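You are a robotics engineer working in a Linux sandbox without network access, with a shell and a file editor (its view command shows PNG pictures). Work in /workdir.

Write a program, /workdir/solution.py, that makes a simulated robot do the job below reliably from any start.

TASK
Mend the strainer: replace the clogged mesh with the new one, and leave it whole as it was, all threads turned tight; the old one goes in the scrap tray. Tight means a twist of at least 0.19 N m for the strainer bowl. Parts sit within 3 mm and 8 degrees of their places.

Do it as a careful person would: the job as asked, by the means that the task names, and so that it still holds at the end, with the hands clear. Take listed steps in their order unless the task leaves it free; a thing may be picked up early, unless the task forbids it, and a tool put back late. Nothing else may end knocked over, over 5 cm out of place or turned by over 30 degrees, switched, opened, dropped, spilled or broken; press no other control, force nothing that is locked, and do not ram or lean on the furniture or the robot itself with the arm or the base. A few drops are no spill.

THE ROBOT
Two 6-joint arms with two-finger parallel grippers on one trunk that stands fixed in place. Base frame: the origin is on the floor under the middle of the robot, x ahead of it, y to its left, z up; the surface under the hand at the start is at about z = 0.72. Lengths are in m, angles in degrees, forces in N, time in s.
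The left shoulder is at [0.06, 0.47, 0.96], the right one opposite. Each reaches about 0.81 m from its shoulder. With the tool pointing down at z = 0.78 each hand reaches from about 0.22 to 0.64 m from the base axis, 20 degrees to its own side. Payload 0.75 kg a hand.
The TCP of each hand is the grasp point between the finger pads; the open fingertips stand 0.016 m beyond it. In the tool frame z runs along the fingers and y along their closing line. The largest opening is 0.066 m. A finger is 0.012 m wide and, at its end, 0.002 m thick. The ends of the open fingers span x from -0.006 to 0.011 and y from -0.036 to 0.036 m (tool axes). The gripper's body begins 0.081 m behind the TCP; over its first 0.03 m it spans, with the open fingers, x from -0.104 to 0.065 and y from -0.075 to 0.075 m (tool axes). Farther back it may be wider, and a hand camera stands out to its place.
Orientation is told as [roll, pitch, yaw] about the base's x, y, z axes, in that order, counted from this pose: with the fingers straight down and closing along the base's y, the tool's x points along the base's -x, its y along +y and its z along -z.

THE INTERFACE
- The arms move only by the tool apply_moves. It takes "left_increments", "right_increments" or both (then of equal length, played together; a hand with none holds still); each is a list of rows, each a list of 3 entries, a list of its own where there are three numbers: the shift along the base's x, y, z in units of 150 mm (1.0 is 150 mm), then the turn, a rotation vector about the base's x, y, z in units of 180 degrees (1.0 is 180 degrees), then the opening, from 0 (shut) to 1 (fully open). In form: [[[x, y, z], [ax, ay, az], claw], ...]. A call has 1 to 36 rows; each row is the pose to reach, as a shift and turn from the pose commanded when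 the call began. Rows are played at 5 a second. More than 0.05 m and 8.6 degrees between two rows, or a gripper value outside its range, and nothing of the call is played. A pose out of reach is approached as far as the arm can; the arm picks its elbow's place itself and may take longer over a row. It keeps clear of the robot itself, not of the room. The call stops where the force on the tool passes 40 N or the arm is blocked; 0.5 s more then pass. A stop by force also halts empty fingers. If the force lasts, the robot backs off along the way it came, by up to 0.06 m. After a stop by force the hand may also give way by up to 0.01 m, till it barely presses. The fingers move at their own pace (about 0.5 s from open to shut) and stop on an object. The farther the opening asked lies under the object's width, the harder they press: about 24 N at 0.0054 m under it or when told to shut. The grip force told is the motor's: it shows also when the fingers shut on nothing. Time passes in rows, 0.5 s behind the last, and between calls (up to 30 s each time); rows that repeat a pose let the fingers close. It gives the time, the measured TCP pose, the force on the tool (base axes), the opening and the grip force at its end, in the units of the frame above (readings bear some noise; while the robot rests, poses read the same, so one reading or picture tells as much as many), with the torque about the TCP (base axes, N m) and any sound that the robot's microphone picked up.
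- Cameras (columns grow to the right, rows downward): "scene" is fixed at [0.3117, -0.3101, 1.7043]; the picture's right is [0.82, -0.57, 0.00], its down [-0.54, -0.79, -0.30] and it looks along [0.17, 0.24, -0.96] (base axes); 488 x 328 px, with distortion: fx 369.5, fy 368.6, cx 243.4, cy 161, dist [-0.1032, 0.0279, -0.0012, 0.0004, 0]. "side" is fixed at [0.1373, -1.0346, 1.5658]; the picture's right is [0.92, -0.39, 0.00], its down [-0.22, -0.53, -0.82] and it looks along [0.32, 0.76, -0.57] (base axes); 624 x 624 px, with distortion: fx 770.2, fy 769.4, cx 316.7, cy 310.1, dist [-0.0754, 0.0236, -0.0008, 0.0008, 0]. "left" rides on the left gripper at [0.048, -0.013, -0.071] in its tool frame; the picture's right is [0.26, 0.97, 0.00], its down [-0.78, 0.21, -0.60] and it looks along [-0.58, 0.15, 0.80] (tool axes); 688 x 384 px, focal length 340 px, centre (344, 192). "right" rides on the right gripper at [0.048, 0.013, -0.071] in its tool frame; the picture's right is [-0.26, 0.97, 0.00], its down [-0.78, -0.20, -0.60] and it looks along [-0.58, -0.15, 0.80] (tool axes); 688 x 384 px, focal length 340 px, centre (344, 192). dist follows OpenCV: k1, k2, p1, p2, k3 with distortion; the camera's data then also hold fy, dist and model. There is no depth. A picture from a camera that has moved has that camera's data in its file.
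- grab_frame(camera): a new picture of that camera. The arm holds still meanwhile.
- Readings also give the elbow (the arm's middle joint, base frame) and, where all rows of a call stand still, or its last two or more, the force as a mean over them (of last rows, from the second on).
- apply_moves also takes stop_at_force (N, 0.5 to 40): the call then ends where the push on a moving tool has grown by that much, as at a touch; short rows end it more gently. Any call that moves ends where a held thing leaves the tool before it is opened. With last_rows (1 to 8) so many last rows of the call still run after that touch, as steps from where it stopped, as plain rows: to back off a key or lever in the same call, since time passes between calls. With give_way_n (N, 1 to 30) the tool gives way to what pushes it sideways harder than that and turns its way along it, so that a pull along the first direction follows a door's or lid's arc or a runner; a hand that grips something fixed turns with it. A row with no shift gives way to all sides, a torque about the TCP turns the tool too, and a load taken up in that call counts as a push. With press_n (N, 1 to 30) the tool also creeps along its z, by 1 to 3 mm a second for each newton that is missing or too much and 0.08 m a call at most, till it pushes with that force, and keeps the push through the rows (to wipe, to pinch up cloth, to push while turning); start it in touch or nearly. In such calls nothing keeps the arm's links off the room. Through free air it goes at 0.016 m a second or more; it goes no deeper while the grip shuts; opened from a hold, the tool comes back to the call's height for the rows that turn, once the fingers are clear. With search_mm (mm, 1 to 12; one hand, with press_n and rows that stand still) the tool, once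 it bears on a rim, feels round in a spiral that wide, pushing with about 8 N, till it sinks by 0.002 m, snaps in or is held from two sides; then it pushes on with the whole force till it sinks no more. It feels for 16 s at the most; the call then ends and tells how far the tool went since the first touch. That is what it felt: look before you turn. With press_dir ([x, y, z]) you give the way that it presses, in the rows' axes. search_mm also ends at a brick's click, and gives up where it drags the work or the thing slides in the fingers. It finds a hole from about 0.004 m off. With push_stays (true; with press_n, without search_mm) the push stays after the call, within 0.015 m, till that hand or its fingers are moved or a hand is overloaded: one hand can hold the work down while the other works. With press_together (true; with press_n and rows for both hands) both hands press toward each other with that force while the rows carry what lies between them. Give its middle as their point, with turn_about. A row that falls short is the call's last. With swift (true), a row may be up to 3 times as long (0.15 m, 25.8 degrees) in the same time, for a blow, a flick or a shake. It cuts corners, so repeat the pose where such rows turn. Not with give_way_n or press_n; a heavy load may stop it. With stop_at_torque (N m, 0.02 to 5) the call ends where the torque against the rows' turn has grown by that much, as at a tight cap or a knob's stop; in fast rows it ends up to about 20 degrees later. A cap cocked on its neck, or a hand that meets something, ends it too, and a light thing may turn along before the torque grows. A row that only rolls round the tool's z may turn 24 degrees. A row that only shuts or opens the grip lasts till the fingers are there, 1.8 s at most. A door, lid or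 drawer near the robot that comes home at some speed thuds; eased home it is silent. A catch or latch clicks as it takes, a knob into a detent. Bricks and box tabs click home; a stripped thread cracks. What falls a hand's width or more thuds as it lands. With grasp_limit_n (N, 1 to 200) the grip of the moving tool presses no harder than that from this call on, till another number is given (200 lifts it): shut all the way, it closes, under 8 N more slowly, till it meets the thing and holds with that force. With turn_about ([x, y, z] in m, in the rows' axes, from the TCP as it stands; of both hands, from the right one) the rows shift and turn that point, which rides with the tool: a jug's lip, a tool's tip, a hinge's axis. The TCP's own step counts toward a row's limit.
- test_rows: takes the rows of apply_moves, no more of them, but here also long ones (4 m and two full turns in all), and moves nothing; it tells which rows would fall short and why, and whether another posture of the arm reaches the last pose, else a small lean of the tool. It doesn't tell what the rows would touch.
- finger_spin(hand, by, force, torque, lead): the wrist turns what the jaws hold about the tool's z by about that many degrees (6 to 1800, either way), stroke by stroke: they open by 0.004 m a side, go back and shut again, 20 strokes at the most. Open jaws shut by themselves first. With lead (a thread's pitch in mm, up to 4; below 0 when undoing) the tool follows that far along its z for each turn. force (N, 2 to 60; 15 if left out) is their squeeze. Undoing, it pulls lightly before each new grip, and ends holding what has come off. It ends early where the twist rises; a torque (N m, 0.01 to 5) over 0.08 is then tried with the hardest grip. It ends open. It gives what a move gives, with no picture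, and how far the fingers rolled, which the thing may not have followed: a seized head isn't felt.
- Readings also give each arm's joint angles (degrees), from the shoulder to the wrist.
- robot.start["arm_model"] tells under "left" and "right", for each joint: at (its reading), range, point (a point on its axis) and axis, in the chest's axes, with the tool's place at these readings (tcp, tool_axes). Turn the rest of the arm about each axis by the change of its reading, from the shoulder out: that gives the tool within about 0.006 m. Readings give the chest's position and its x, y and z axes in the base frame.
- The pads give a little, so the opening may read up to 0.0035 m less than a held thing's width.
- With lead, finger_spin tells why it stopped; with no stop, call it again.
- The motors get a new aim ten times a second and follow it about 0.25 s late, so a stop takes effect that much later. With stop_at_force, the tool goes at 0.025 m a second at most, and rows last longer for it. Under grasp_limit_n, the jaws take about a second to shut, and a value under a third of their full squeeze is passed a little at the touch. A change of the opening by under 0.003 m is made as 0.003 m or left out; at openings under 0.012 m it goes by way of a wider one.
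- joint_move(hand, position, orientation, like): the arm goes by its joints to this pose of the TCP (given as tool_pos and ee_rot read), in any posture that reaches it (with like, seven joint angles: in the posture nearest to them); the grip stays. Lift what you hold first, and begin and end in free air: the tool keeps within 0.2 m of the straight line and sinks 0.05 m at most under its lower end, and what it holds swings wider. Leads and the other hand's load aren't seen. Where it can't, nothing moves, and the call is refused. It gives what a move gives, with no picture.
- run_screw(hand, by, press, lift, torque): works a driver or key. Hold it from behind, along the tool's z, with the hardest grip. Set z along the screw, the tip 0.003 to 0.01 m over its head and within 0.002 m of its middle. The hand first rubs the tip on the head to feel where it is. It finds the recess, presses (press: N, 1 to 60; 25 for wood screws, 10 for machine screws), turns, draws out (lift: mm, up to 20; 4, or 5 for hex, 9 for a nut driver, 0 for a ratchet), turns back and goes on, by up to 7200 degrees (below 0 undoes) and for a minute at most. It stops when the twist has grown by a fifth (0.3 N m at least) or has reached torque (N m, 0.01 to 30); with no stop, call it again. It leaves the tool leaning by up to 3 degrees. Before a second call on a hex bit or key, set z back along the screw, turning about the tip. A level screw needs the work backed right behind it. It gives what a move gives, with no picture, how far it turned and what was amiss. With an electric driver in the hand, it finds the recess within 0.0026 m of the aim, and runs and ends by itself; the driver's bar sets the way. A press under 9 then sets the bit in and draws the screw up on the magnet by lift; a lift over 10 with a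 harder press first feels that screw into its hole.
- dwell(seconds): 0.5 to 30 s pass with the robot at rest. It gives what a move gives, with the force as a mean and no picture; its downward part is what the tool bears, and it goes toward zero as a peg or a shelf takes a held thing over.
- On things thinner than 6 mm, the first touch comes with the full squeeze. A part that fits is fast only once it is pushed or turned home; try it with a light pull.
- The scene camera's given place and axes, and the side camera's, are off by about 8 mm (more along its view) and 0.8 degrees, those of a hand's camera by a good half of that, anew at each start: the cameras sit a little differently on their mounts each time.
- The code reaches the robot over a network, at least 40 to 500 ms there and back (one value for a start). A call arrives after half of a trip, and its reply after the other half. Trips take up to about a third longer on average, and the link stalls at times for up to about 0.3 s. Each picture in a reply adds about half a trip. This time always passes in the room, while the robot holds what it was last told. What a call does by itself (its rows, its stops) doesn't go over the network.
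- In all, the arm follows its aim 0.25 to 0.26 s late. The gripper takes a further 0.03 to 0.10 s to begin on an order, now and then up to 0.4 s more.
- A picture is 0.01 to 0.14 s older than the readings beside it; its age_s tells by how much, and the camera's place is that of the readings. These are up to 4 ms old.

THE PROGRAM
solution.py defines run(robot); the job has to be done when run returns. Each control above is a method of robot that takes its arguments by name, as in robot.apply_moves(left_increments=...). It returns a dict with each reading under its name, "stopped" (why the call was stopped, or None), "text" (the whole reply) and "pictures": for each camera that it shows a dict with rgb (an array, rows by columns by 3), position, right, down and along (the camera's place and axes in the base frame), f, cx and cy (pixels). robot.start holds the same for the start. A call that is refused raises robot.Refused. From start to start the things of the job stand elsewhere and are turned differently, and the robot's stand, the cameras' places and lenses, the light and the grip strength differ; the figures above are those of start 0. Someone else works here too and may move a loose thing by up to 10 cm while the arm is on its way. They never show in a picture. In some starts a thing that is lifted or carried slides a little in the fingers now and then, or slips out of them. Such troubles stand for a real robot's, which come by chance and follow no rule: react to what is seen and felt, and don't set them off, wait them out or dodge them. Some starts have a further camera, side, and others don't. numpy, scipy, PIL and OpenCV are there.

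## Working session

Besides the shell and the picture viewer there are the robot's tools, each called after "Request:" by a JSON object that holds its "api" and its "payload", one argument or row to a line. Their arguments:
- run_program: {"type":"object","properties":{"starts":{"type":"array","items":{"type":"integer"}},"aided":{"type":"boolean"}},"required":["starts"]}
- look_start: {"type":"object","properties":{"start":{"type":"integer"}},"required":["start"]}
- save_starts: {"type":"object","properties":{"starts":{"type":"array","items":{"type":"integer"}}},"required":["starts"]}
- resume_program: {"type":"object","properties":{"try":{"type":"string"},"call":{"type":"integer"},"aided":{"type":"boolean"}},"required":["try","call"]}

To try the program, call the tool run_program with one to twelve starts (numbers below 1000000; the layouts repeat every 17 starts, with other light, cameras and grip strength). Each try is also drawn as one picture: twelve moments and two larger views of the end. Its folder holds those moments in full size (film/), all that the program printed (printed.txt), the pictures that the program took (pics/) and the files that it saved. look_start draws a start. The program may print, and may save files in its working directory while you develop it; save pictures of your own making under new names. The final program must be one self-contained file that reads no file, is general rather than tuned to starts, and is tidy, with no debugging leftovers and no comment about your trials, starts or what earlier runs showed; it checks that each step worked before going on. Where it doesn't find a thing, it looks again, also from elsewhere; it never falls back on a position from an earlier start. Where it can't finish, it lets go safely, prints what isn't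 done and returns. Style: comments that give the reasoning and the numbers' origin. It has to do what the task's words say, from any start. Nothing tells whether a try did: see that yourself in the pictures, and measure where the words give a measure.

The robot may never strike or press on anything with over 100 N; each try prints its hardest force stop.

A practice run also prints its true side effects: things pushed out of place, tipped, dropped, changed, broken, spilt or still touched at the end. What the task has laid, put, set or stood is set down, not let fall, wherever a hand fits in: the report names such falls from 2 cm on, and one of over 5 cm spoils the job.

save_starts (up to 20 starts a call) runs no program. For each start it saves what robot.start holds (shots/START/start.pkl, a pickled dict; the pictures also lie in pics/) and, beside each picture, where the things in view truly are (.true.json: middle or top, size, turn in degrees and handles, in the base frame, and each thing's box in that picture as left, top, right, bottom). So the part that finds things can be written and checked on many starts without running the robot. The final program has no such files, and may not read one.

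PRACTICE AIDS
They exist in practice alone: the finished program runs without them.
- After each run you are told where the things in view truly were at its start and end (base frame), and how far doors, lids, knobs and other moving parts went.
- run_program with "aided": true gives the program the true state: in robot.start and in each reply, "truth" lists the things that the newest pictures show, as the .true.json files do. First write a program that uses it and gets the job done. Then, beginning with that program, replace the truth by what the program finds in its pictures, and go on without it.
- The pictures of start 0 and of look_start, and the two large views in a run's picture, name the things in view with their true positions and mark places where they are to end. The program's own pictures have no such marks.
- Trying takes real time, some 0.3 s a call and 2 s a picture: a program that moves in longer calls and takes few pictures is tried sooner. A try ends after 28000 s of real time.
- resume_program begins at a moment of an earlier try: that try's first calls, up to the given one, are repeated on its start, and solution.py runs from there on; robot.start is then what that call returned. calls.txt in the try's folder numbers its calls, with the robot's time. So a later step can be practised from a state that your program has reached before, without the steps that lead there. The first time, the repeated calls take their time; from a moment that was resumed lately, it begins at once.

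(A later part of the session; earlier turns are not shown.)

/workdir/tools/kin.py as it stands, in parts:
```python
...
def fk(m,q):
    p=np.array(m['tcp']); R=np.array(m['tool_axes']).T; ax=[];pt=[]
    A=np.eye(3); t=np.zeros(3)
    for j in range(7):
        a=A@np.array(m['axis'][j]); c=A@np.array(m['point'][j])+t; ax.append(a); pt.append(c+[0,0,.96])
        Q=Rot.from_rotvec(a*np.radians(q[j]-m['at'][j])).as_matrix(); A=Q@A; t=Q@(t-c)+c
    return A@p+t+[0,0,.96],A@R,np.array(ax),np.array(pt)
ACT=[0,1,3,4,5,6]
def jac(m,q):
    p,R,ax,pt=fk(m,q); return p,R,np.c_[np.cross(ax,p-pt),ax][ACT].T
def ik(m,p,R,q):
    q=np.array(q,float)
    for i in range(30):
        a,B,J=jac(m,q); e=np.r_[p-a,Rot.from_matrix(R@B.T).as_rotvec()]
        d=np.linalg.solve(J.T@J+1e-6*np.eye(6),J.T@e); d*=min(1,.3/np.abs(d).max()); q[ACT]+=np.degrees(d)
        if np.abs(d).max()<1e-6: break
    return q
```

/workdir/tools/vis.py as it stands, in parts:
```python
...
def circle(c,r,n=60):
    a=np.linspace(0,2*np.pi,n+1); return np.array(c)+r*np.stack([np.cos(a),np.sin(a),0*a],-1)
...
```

View /workdir/view/m.png

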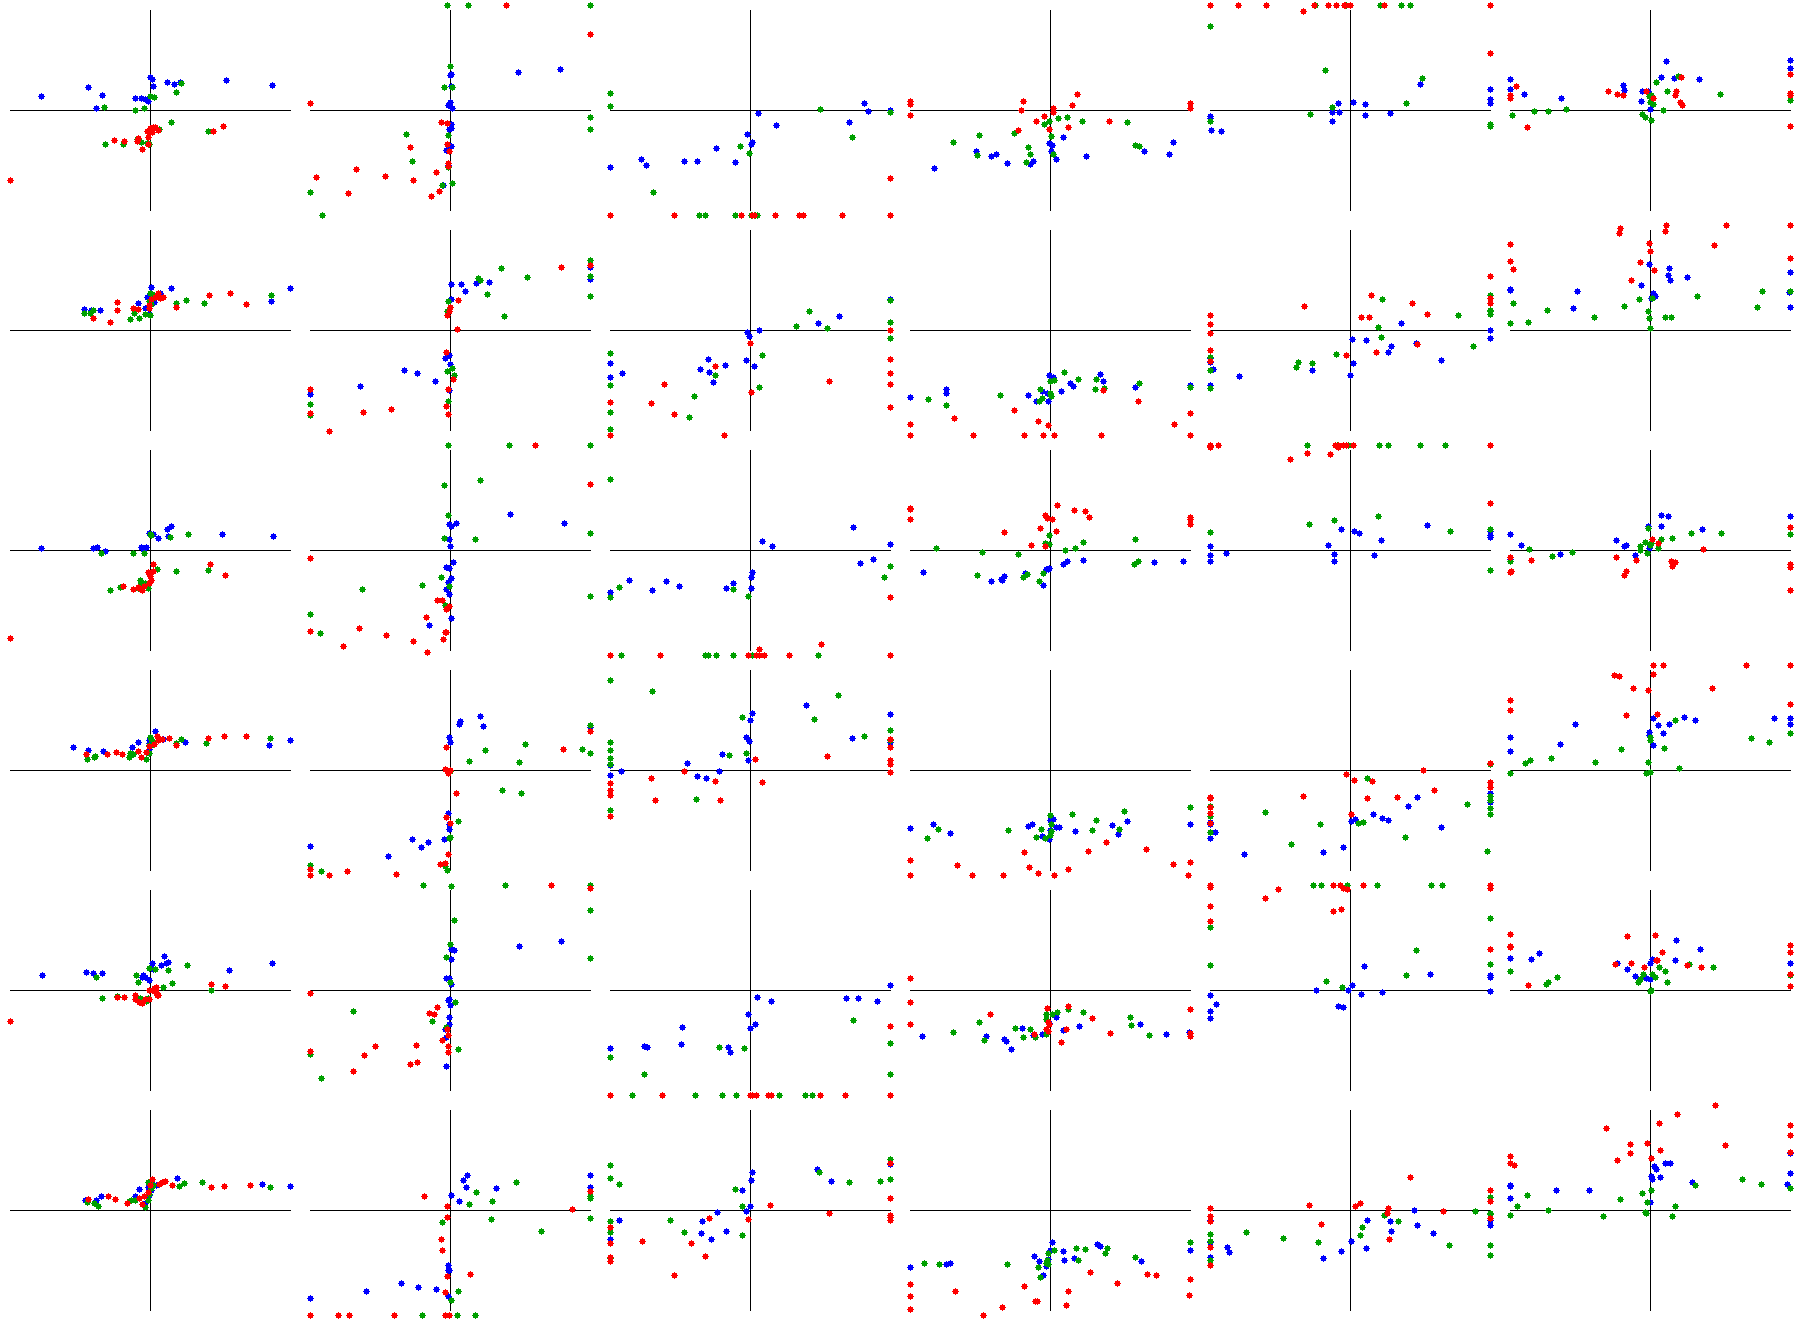

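```bash
cd /workdir; cat > /tmp/a.py <<'E'
import sys,glob; sys.path.insert(0,'/workdir/tools')
from kin import *
fs=sorted(glob.glob('/workdir/runs/*/log.pkl'))[-3:]
im=np.full((6*200,6*280,3),255,np.uint8); row=0
for f in fs:
    M,L=pickle.load(open(f,'rb'))
    for h in ('right','left'):
        D=[(ik(M[h],*c,r[h+'_joint angles'])[ACT],np.array(r[h+'_joint angles'])[ACT],-jac(M[h],r[h+'_joint angles'])[2].T@np.r_[r.get(h+'_mean force',r[h+'_contact_force']),r[h+'_moment']]) for hh,c,r in L if hh==h]
        C,Q,T=map(np.array,zip(*D)); print(f,h)
        for j in range(6):
            dq=np.diff(Q[:,j]); e=(C-Q)[1:,j]; t=T[1:,j]
            up=dq>.4; dn=dq<-.4; k=np.polyfit(t[2:15],e[2:15],1)
            print('   j',j,'tau up %.2f±%.2f dn %.2f±%.2f'%(t[up].mean(),t[up].std(),t[dn].mean(),t[dn].std()),'deg/Nm',k,'res %.2f'%(np.polyval(k,t[2:15])-e[2:15]).std())
            x0,y0=j*280+140,row*200+100; sc=[1,4,2,.5,.5,.3][j]
            cv2.line(im,(x0-130,y0),(x0+130,y0),(0,0,0)); cv2.line(im,(x0,y0-90),(x0,y0+90),(0,0,0))
            for i,(a,b) in enumerate(zip(dq,t)): cv2.circle(im,(int(x0+np.clip(a*35,-130,130)),int(y0-np.clip(b/sc*90,-95,95))),3,[(255,0,0),(0,160,0),(0,0,255)][min((i-(h=='left')+1)//17,2)],-1)
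        row+=1
cv2.imwrite('/workdir/view/m.png',im)
E
python3 /tmp/a.py
```

```text
/workdir/runs/006_start1/log.pkl right
   j 0 tau up 0.07±0.15 dn -0.17±0.14 deg/Nm [0.68 0.43] res 0.10
   j 1 tau up -0.82±1.05 dn -0.49±1.07 deg/Nm [-0.11 -0.11] res 0.65
   j 2 tau up 2.61±0.74 dn -2.44±0.93 deg/Nm [ 0.21 -0.53] res 0.21
   j 3 tau up -0.01±0.05 dn -0.01±0.06 deg/Nm [ 0.56 -0.86] res 0.17
   j 4 tau up -0.94±1.48 dn 1.42±1.31 deg/Nm [-0.08 -0.01] res 0.23
   j 5 tau up 0.01±0.04 dn -0.01±0.03 deg/Nm [2.61 0.52] res 0.26
/workdir/runs/006_start1/log.pkl left
   j 0 tau up 0.20±0.16 dn -0.13±0.13 deg/Nm [0.77 0.58] res 0.11
   j 1 tau up -1.44±0.88 dn 0.20±0.69 deg/Nm [ 0.06 -0.04] res 0.93
   j 2 tau up 2.82±0.64 dn -3.13±0.71 deg/Nm [ 0.19 -0.28] res 0.18
   j 3 tau up 0.04±0.08 dn 0.02±0.04 deg/Nm [ 1.31 -1.22] res 0.15
   j 4 tau up -2.05±1.02 dn 1.78±1.04 deg/Nm [-0.25 -0.54] res 0.17
   j 5 tau up 0.01±0.03 dn 0.00±0.03 deg/Nm [4.99 0.74] res 0.22
/workdir/runs/006_start3/log.pkl right
   j 0 tau up 0.17±0.13 dn -0.16±0.09 deg/Nm [0.54 0.16] res 0.07
   j 1 tau up -1.03±0.99 dn -0.14±0.96 deg/Nm [-0.25 -0.18] res 0.62
   j 2 tau up 2.63±0.71 dn -2.21±1.24 deg/Nm [ 0.17 -0.37] res 0.16
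   j 3 tau up 0.00±0.04 dn 0.01±0.06 deg/Nm [ 0.15 -0.38] res 0.15
   j 4 tau up -1.11±1.44 dn 1.45±1.27 deg/Nm [-0.08  0.11] res 0.23
   j 5 tau up 0.01±0.03 dn -0.00±0.02 deg/Nm [1.37 0.25] res 0.28
/workdir/runs/006_start3/log.pkl left
   j 0 tau up 0.11±0.15 dn -0.10±0.08 deg/Nm [0.31 0.53] res 0.08
   j 1 tau up -1.26±0.86 dn -0.10±0.74 deg/Nm [-0.08 -0.45] res 1.13
   j 2 tau up 2.86±0.68 dn -2.84±0.71 deg/Nm [0.2  0.54] res 0.14
   j 3 tau up 0.03±0.05 dn -0.00±0.05 deg/Nm [ 1.11 -1.21] res 0.09
   j 4 tau up -1.95±1.10 dn 1.92±1.18 deg/Nm [-0.21 -1.11] res 0.18
   j 5 tau up -0.00±0.03 dn -0.00±0.02 deg/Nm [0.88 0.81] res 0.22
/workdir/runs/006_start8/log.pkl right
   j 0 tau up 0.19±0.14 dn -0.10±0.10 deg/Nm [0.69 0.4 ] res 0.07
   j 1 tau up -0.85±0.93 dn -0.29±0.96 deg/Nm [-0.15  0.  ] res 0.67
   j 2 tau up 2.54±0.70 dn -2.21±0.94 deg/Nm [ 0.22 -0.59] res 0.09
   j 3 tau up -0.00±0.05 dn -0.00±0.06 deg/Nm [ 1.03 -0.86] res 0.16
   j 4 tau up -0.97±1.44 dn 1.42±1.25 deg/Nm [-0.17 -0.06] res 0.19
   j 5 tau up 0.01±0.02 dn -0.01±0.02 deg/Nm [1.68 0.52] res 0.20
/workdir/runs/006_start8/log.pkl left
   j 0 tau up 0.15±0.12 dn -0.18±0.18 deg/Nm [0.63 0.39] res 0.09
   j 1 tau up -0.87±1.22 dn 0.08±0.77 deg/Nm [-0.03 -0.59] res 1.00
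   j 2 tau up 2.87±0.68 dn -2.87±0.66 deg/Nm [0.2  0.17] res 0.11
   j 3 tau up 0.02±0.07 dn 0.01±0.05 deg/Nm [ 0.58 -0.94] res 0.18
   j 4 tau up -1.87±1.13 dn 2.00±1.16 deg/Nm [-0.15 -0.52] res 0.16
   j 5 tau up 0.00±0.03 dn -0.00±0.02 deg/Nm [2.29 0.58] res 0.25
```

View /workdir/view/m.png

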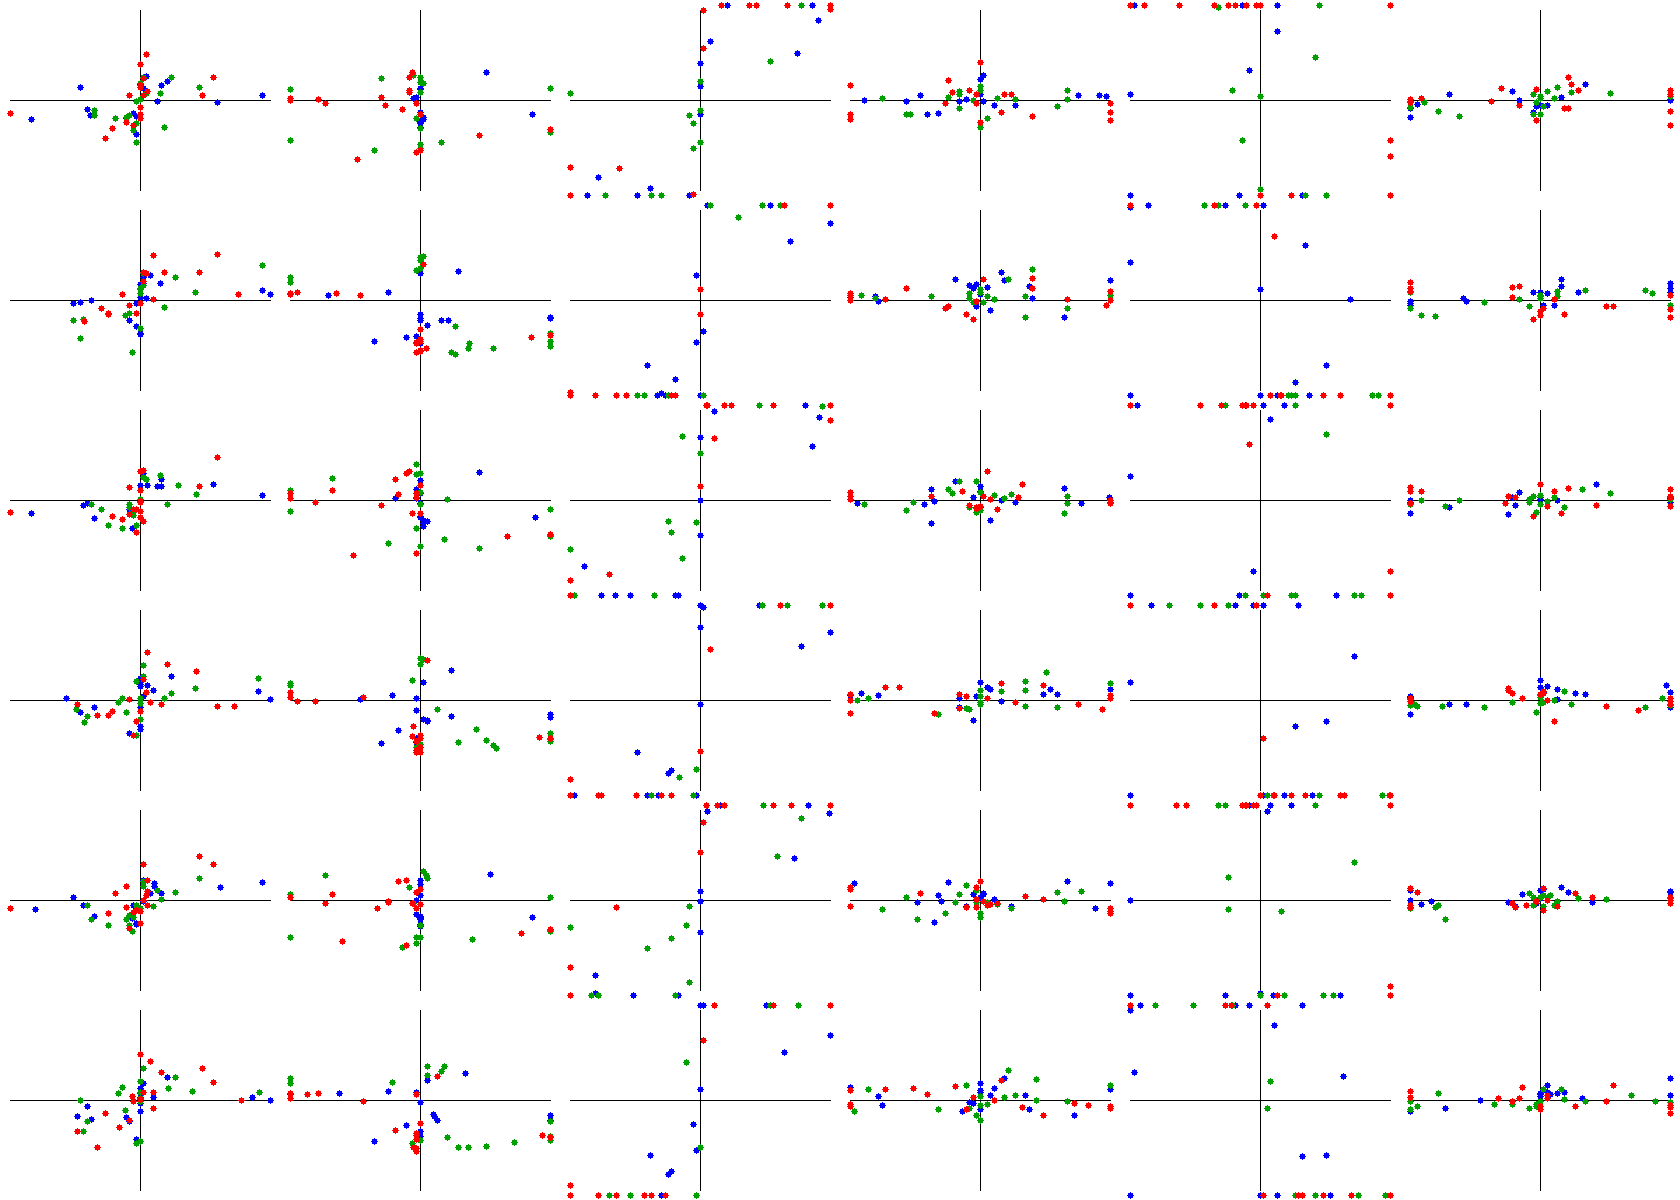

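```bash
cd /workdir; cat > /tmp/a.py <<'E'
import sys,glob; sys.path.insert(0,'/workdir/tools')
from kin import *
fs=sorted(glob.glob('/workdir/runs/*/log.pkl'))[-3:]
im=np.full((6*200,6*280,3),255,np.uint8); row=0
def tau(m,q,F):
    p,R,ax,pt=fk(m,q); return -(np.cross(ax,pt[5]-pt)@F)[ACT]
for f in fs:
    M,L=pickle.load(open(f,'rb'))
    for h in ('right','left'):
        D=[(ik(M[h],*c,r[h+'_joint angles'])[ACT],np.array(r[h+'_joint angles'])[ACT],tau(M[h],r[h+'_joint angles'],r.get(h+'_mean force',r[h+'_contact_force']))) for hh,c,r in L if hh==h]
        C,Q,T=map(np.array,zip(*D)); print(f,h)
        for j in range(3):
            dq=np.diff(Q[:,j]); e=(C-Q)[1:,j]; t=T[1:,j]
            up=dq>.4; dn=dq<-.4; k=np.polyfit(t[2:15],e[2:15],1)
            print('   j',j,'tau up %.2f±%.2f dn %.2f±%.2f'%(t[up].mean(),t[up].std(),t[dn].mean(),t[dn].std()),'deg/Nm',k,'res %.2f'%(np.polyval(k,t[2:15])-e[2:15]).std())
            for col,(X,Y) in enumerate(((dq*35,t/[1,4,2][j]*90),(t/[1,4,2][j]*120,e*40))):
                x0,y0=(j+3*col)*280+140,row*200+100
                cv2.line(im,(x0-130,y0),(x0+130,y0),(0,0,0)); cv2.line(im,(x0,y0-90),(x0,y0+90),(0,0,0))
                for i,(a,b) in enumerate(zip(X,Y)): cv2.circle(im,(int(x0+np.clip(a,-130,130)),int(y0-np.clip(b,-95,95))),3,[(255,0,0),(0,160,0),(0,0,255)][min((i-(h=='left')+1)//17,2)],-1)
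        row+=1
cv2.imwrite('/workdir/view/m.png',im)
E
python3 /tmp/a.py
```

```text
/workdir/runs/006_start1/log.pkl right
   j 0 tau up 0.06±0.12 dn -0.17±0.11 deg/Nm [0.87 0.42] res 0.09
   j 1 tau up 1.08±0.15 dn -2.13±0.33 deg/Nm [0.67 0.03] res 0.16
   j 2 tau up 0.66±0.21 dn -0.88±0.44 deg/Nm [ 0.45 -0.49] res 0.24
/workdir/runs/006_start1/log.pkl left
   j 0 tau up 0.20±0.08 dn -0.13±0.09 deg/Nm [1.01 0.54] res 0.11
   j 1 tau up 0.94±0.17 dn -1.88±0.21 deg/Nm [0.78 0.32] res 0.18
   j 2 tau up 0.88±0.14 dn -1.05±0.31 deg/Nm [ 0.38 -0.21] res 0.24
/workdir/runs/006_start3/log.pkl right
   j 0 tau up 0.17±0.12 dn -0.15±0.10 deg/Nm [0.64 0.15] res 0.06
   j 1 tau up 0.99±0.12 dn -1.90±0.32 deg/Nm [ 0.73 -0.13] res 0.16
   j 2 tau up 0.69±0.25 dn -0.78±0.50 deg/Nm [ 0.38 -0.37] res 0.18
/workdir/runs/006_start3/log.pkl left
   j 0 tau up 0.12±0.09 dn -0.10±0.07 deg/Nm [0.56 0.51] res 0.07
   j 1 tau up 1.05±0.15 dn -2.14±0.18 deg/Nm [0.87 0.17] res 0.19
   j 2 tau up 0.72±0.20 dn -0.96±0.37 deg/Nm [0.43 0.65] res 0.22
/workdir/runs/006_start8/log.pkl right
   j 0 tau up 0.17±0.11 dn -0.11±0.09 deg/Nm [0.69 0.39] res 0.08
   j 1 tau up 1.10±0.11 dn -2.10±0.26 deg/Nm [0.77 0.13] res 0.16
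   j 2 tau up 0.61±0.27 dn -0.81±0.44 deg/Nm [ 0.46 -0.57] res 0.14
/workdir/runs/006_start8/log.pkl left
   j 0 tau up 0.15±0.09 dn -0.17±0.11 deg/Nm [0.89 0.39] res 0.08
   j 1 tau up 0.79±0.82 dn -1.74±0.79 deg/Nm [ 0.78 -0.2 ] res 0.15
   j 2 tau up 0.65±0.28 dn -0.89±0.34 deg/Nm [0.46 0.25] res 0.16
```

View /workdir/view/m.png

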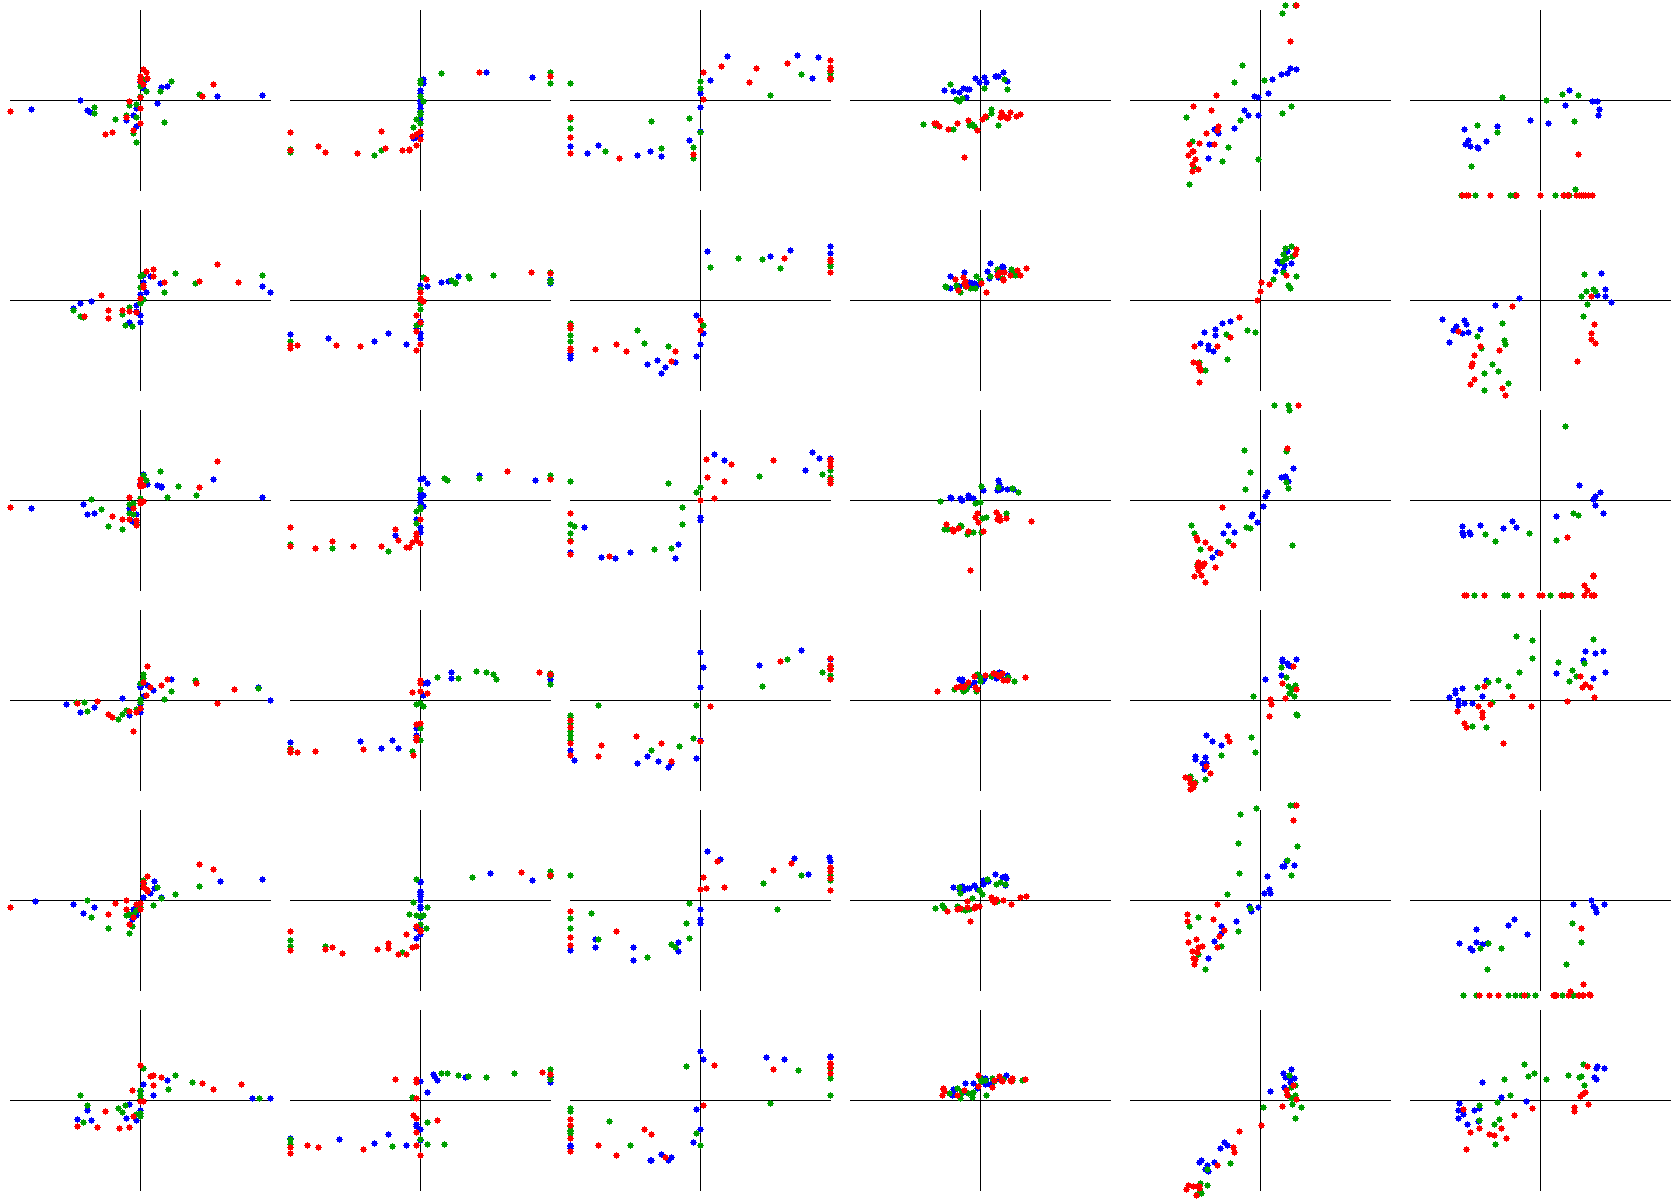

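```bash
cd /workdir; cat > /tmp/a.py <<'E'
import sys,glob; sys.path.insert(0,'/workdir/tools')
from kin import *
D=pickle.load(open('/tmp/cal.pkl','rb'))
def skew(v): return np.array([[0,-v[2],v[1]],[v[2],0,-v[0]],[-v[1],v[0],0]])
def basis(d,mode):
    ax,pt,p,R=d['ax'],d['pts'],d['cp'],d['R']
    J=np.c_[np.cross(ax,p-pt),ax][ACT].T
    tool=np.block([[R,-skew(p-d['p'])@R],[np.zeros((3,3)),R]])
    base=np.block([[np.eye(3),-skew(p-pt[1])],[np.zeros((3,3)),np.eye(3)]])
    B=[J,tool]; s=[.04]*6+[.002]*3+[.006]*3
    if mode>=1: B.append(base); s+=[.004]*3+[.005]*3
    if mode>=2:
        g=np.cross(ax,d['p']-.1*R[:,2]-pt)[ACT][:,2]; B.append(J*g); s+=[1e-6,.05,.05,.1,.1,1e-6]
    if mode>=3:
        t=-(np.cross(ax,pt[5]-pt)@d['F'])[ACT]; B.append(J[:,:3]*t[:3]); s+=[.005]*3
    if mode>=4:
        B.append(J*np.radians(np.array(d['q'])[ACT]-[40,20,60,0,90,0])); s+=[.02]*6
    return np.hstack(B),np.array(s)
for s in (1,2,5):
  for h in ('right','left'):
    X=[d for d in D if d['s']==s and d['h']==h][:22]
    X=[d for d in X if np.sqrt(np.diag(d['cov']))[:3].max()<.0013]
    for mode in range(5):
        A=0;b=0; Y=[]
        for d in X:
            B,sg=basis(d,mode); th=Rot.from_matrix(d['Rt']@d['R'].T).as_rotvec(); Q=d['Rt']@d['R'].T
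            y=np.r_[d['cp']-(d['p']+Q.T@(d['cp']-d['pt'])),th]; W=np.linalg.inv(d['cov']+np.diag([.0004]*3+[.001]*3)**2)
            A=A+B.T@W@B; b=b+B.T@W@y; Y.append((B,y))
        x=np.linalg.solve(A+np.diag(1/sg**2),b); r=np.array([y-B@x for B,y in Y])
        print(s,h,len(X),mode,'rms',np.sqrt((r**2).mean(0))*([1e3]*3+[57]*3),'b',np.degrees(x[:6]), x[12:18]*([1e3]*3+[57]*3) if mode==1 else np.degrees(x[19:23]) if mode==2 else np.degrees(x[24:27]) if mode==3 else x[27:] if mode==4 else x[6:12]*([1e3]*3+[57]*3))
E
python3 /tmp/a.py
```

```text
1 right 18 0 rms [0.81 0.94 1.48 0.1  0.17 0.13] b [-0.88 -0.52 -0.02  2.31  0.4  -0.88] [ 0.39  0.25  2.03 -0.01 -0.08  0.  ]
1 right 18 1 rms [0.67 1.   1.24 0.12 0.14 0.11] b [-0.57 -0.59 -0.51  2.07  0.53 -0.49] [-0.12 -2.99 -1.14 -0.07  0.55 -0.01]
1 right 18 2 rms [0.67 0.99 1.18 0.13 0.14 0.12] b [-0.56 -0.64 -0.12  2.13  0.68 -0.5 ] [-0.05  1.77  0.28 -1.48]
1 right 18 3 rms [0.67 0.99 1.18 0.13 0.14 0.12] b [-0.56 -0.63 -0.16  2.13  0.66 -0.5 ] [0.01 0.01 0.  ]
1 right 18 4 rms [0.64 0.91 1.09 0.12 0.13 0.12] b [-0.58 -0.39  0.21  2.12  0.62 -0.51] [ 0.    0.    0.    0.    0.01 -0.  ]
1 left 19 0 rms [1.07 1.61 1.21 0.15 0.17 0.15] b [ 1.3   0.14  0.12 -3.32 -0.79 -0.36] [-0.12 -0.71 -1.26 -0.02 -0.09  0.  ]
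1 left 19 1 rms [0.89 1.56 1.16 0.14 0.17 0.15] b [ 1.04 -0.22  0.65 -3.15 -1.01 -0.6 ] [-0.14 -2.88  3.86  0.24 -0.13 -0.02]
1 left 19 2 rms [0.9  1.56 1.16 0.13 0.16 0.15] b [ 1.05 -0.36  1.03 -3.14 -0.93 -0.59] [-0.22  1.45 -0.09 -1.42]
1 left 19 3 rms [0.92 1.54 1.12 0.13 0.16 0.15] b [ 1.05 -0.51  1.2  -3.16 -0.88 -0.59] [ 0.06 -0.01  0.  ]
1 left 19 4 rms [0.91 1.35 1.07 0.13 0.16 0.16] b [ 0.95 -0.13  1.13 -3.25 -0.84 -0.6 ] [ 0.01  0.01  0.   -0.01  0.   -0.  ]
2 right 14 0 rms [0.63 1.15 1.38 0.12 0.12 0.08] b [-0.38  0.42 -0.71  0.21  1.76  1.86] [-0.02 -0.16  1.12 -0.02  0.15  0.04]
2 right 14 1 rms [0.47 1.14 0.8  0.11 0.11 0.08] b [ 0.06 -0.35  0.3   0.39  1.56  2.22] [ 6.28 -0.77  0.31 -0.16 -0.07  0.  ]
2 right 14 2 rms [0.46 1.13 0.76 0.11 0.11 0.08] b [ 0.05 -0.04  0.41  0.45  1.6   2.2 ] [ 0.43  0.86 -0.76  1.46]
2 right 14 3 rms [0.47 1.12 0.76 0.11 0.11 0.08] b [ 0.06 -0.05  0.37  0.46  1.6   2.2 ] [0.02 0.   0.01]
2 right 14 4 rms [0.47 1.02 0.76 0.11 0.11 0.1 ] b [ 0.08 -0.26  0.34  0.45  1.73  2.22] [ 0.   -0.    0.   -0.    0.01  0.  ]
2 left 17 0 rms [1.99 3.27 1.17 0.36 0.24 0.5 ] b [ 0.28 -0.93  1.31  0.62 -2.14 -0.18] [ 1.35 -0.55  0.8   0.27 -0.25  0.02]
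2 left 17 1 rms [1.83 3.15 1.21 0.36 0.25 0.5 ] b [-0.05  0.21  0.27  0.59 -2.33 -0.5 ] [-6.59  2.25  3.72 -0.08 -0.05  0.  ]
2 left 17 2 rms [1.84 3.15 1.19 0.35 0.26 0.5 ] b [-0.05  0.12 -0.14  0.57 -2.34 -0.5 ] [-0.02 -1.71 -0.4   3.06]
2 left 17 3 rms [1.84 3.15 1.16 0.35 0.26 0.49] b [-0.05  0.03  0.05  0.56 -2.31 -0.5 ] [-0.02 -0.01 -0.  ]
2 left 17 4 rms [1.91 3.08 0.99 0.34 0.26 0.49] b [-0.12 -0.26  1.51  0.4  -2.87 -0.5 ] [ 0.01 -0.01 -0.01 -0.01 -0.   -0.  ]
5 right 15 0 rms [0.6  1.25 1.69 0.13 0.13 0.08] b [ 0.08  1.54 -1.92 -2.59  3.88 -2.59] [-0.43  0.08 -1.28 -0.31  0.09 -0.09]
5 right 15 1 rms [0.46 1.34 0.83 0.13 0.09 0.1 ] b [ 0.69 -0.19 -0.08 -2.31  3.58 -2.09] [10.36  0.02  0.3  -0.42  0.08  0.01]
5 right 15 2 rms [0.48 1.22 0.83 0.13 0.1  0.1 ] b [ 0.67  0.77 -0.53 -2.29  3.41 -2.12] [ 1.16 -0.83 -0.03  1.47]
5 right 15 3 rms [0.47 1.22 0.83 0.13 0.1  0.1 ] b [ 0.67  0.75 -0.55 -2.3   3.44 -2.11] [-0.02 -0.01  0.01]
5 right 15 4 rms [0.49 1.14 0.81 0.13 0.1  0.11] b [ 0.68  0.01 -0.31 -2.32  3.55 -2.11] [ 0.   -0.01  0.   -0.    0.01 -0.  ]
5 left 18 0 rms [1.03 1.25 1.52 0.18 0.21 0.17] b [ 0.47  0.13  0.24 -2.13 -0.03  4.59] [-0.37 -0.2  -0.68 -0.11  0.05 -0.11]
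5 left 18 1 rms [0.9  1.23 1.53 0.15 0.19 0.16] b [ 0.62 -0.14  1.03 -1.73 -0.35  4.65] [ 3.54 -0.54  2.36  0.25 -0.46 -0.01]
5 left 18 2 rms [0.9  1.23 1.53 0.15 0.19 0.16] b [ 0.62 -0.02  0.87 -1.73 -0.4   4.65] [ 0.13 -0.57 -0.84  0.37]
5 left 18 3 rms [0.89 1.24 1.48 0.15 0.19 0.16] b [ 0.63 -0.1   1.04 -1.7  -0.35  4.65] [-0.01 -0.01  0.  ]
5 left 18 4 rms [0.9  1.14 1.43 0.15 0.19 0.17] b [ 0.55 -0.22  1.43 -1.79 -0.46  4.62] [ 0.01 -0.   -0.   -0.   -0.   -0.  ]
```

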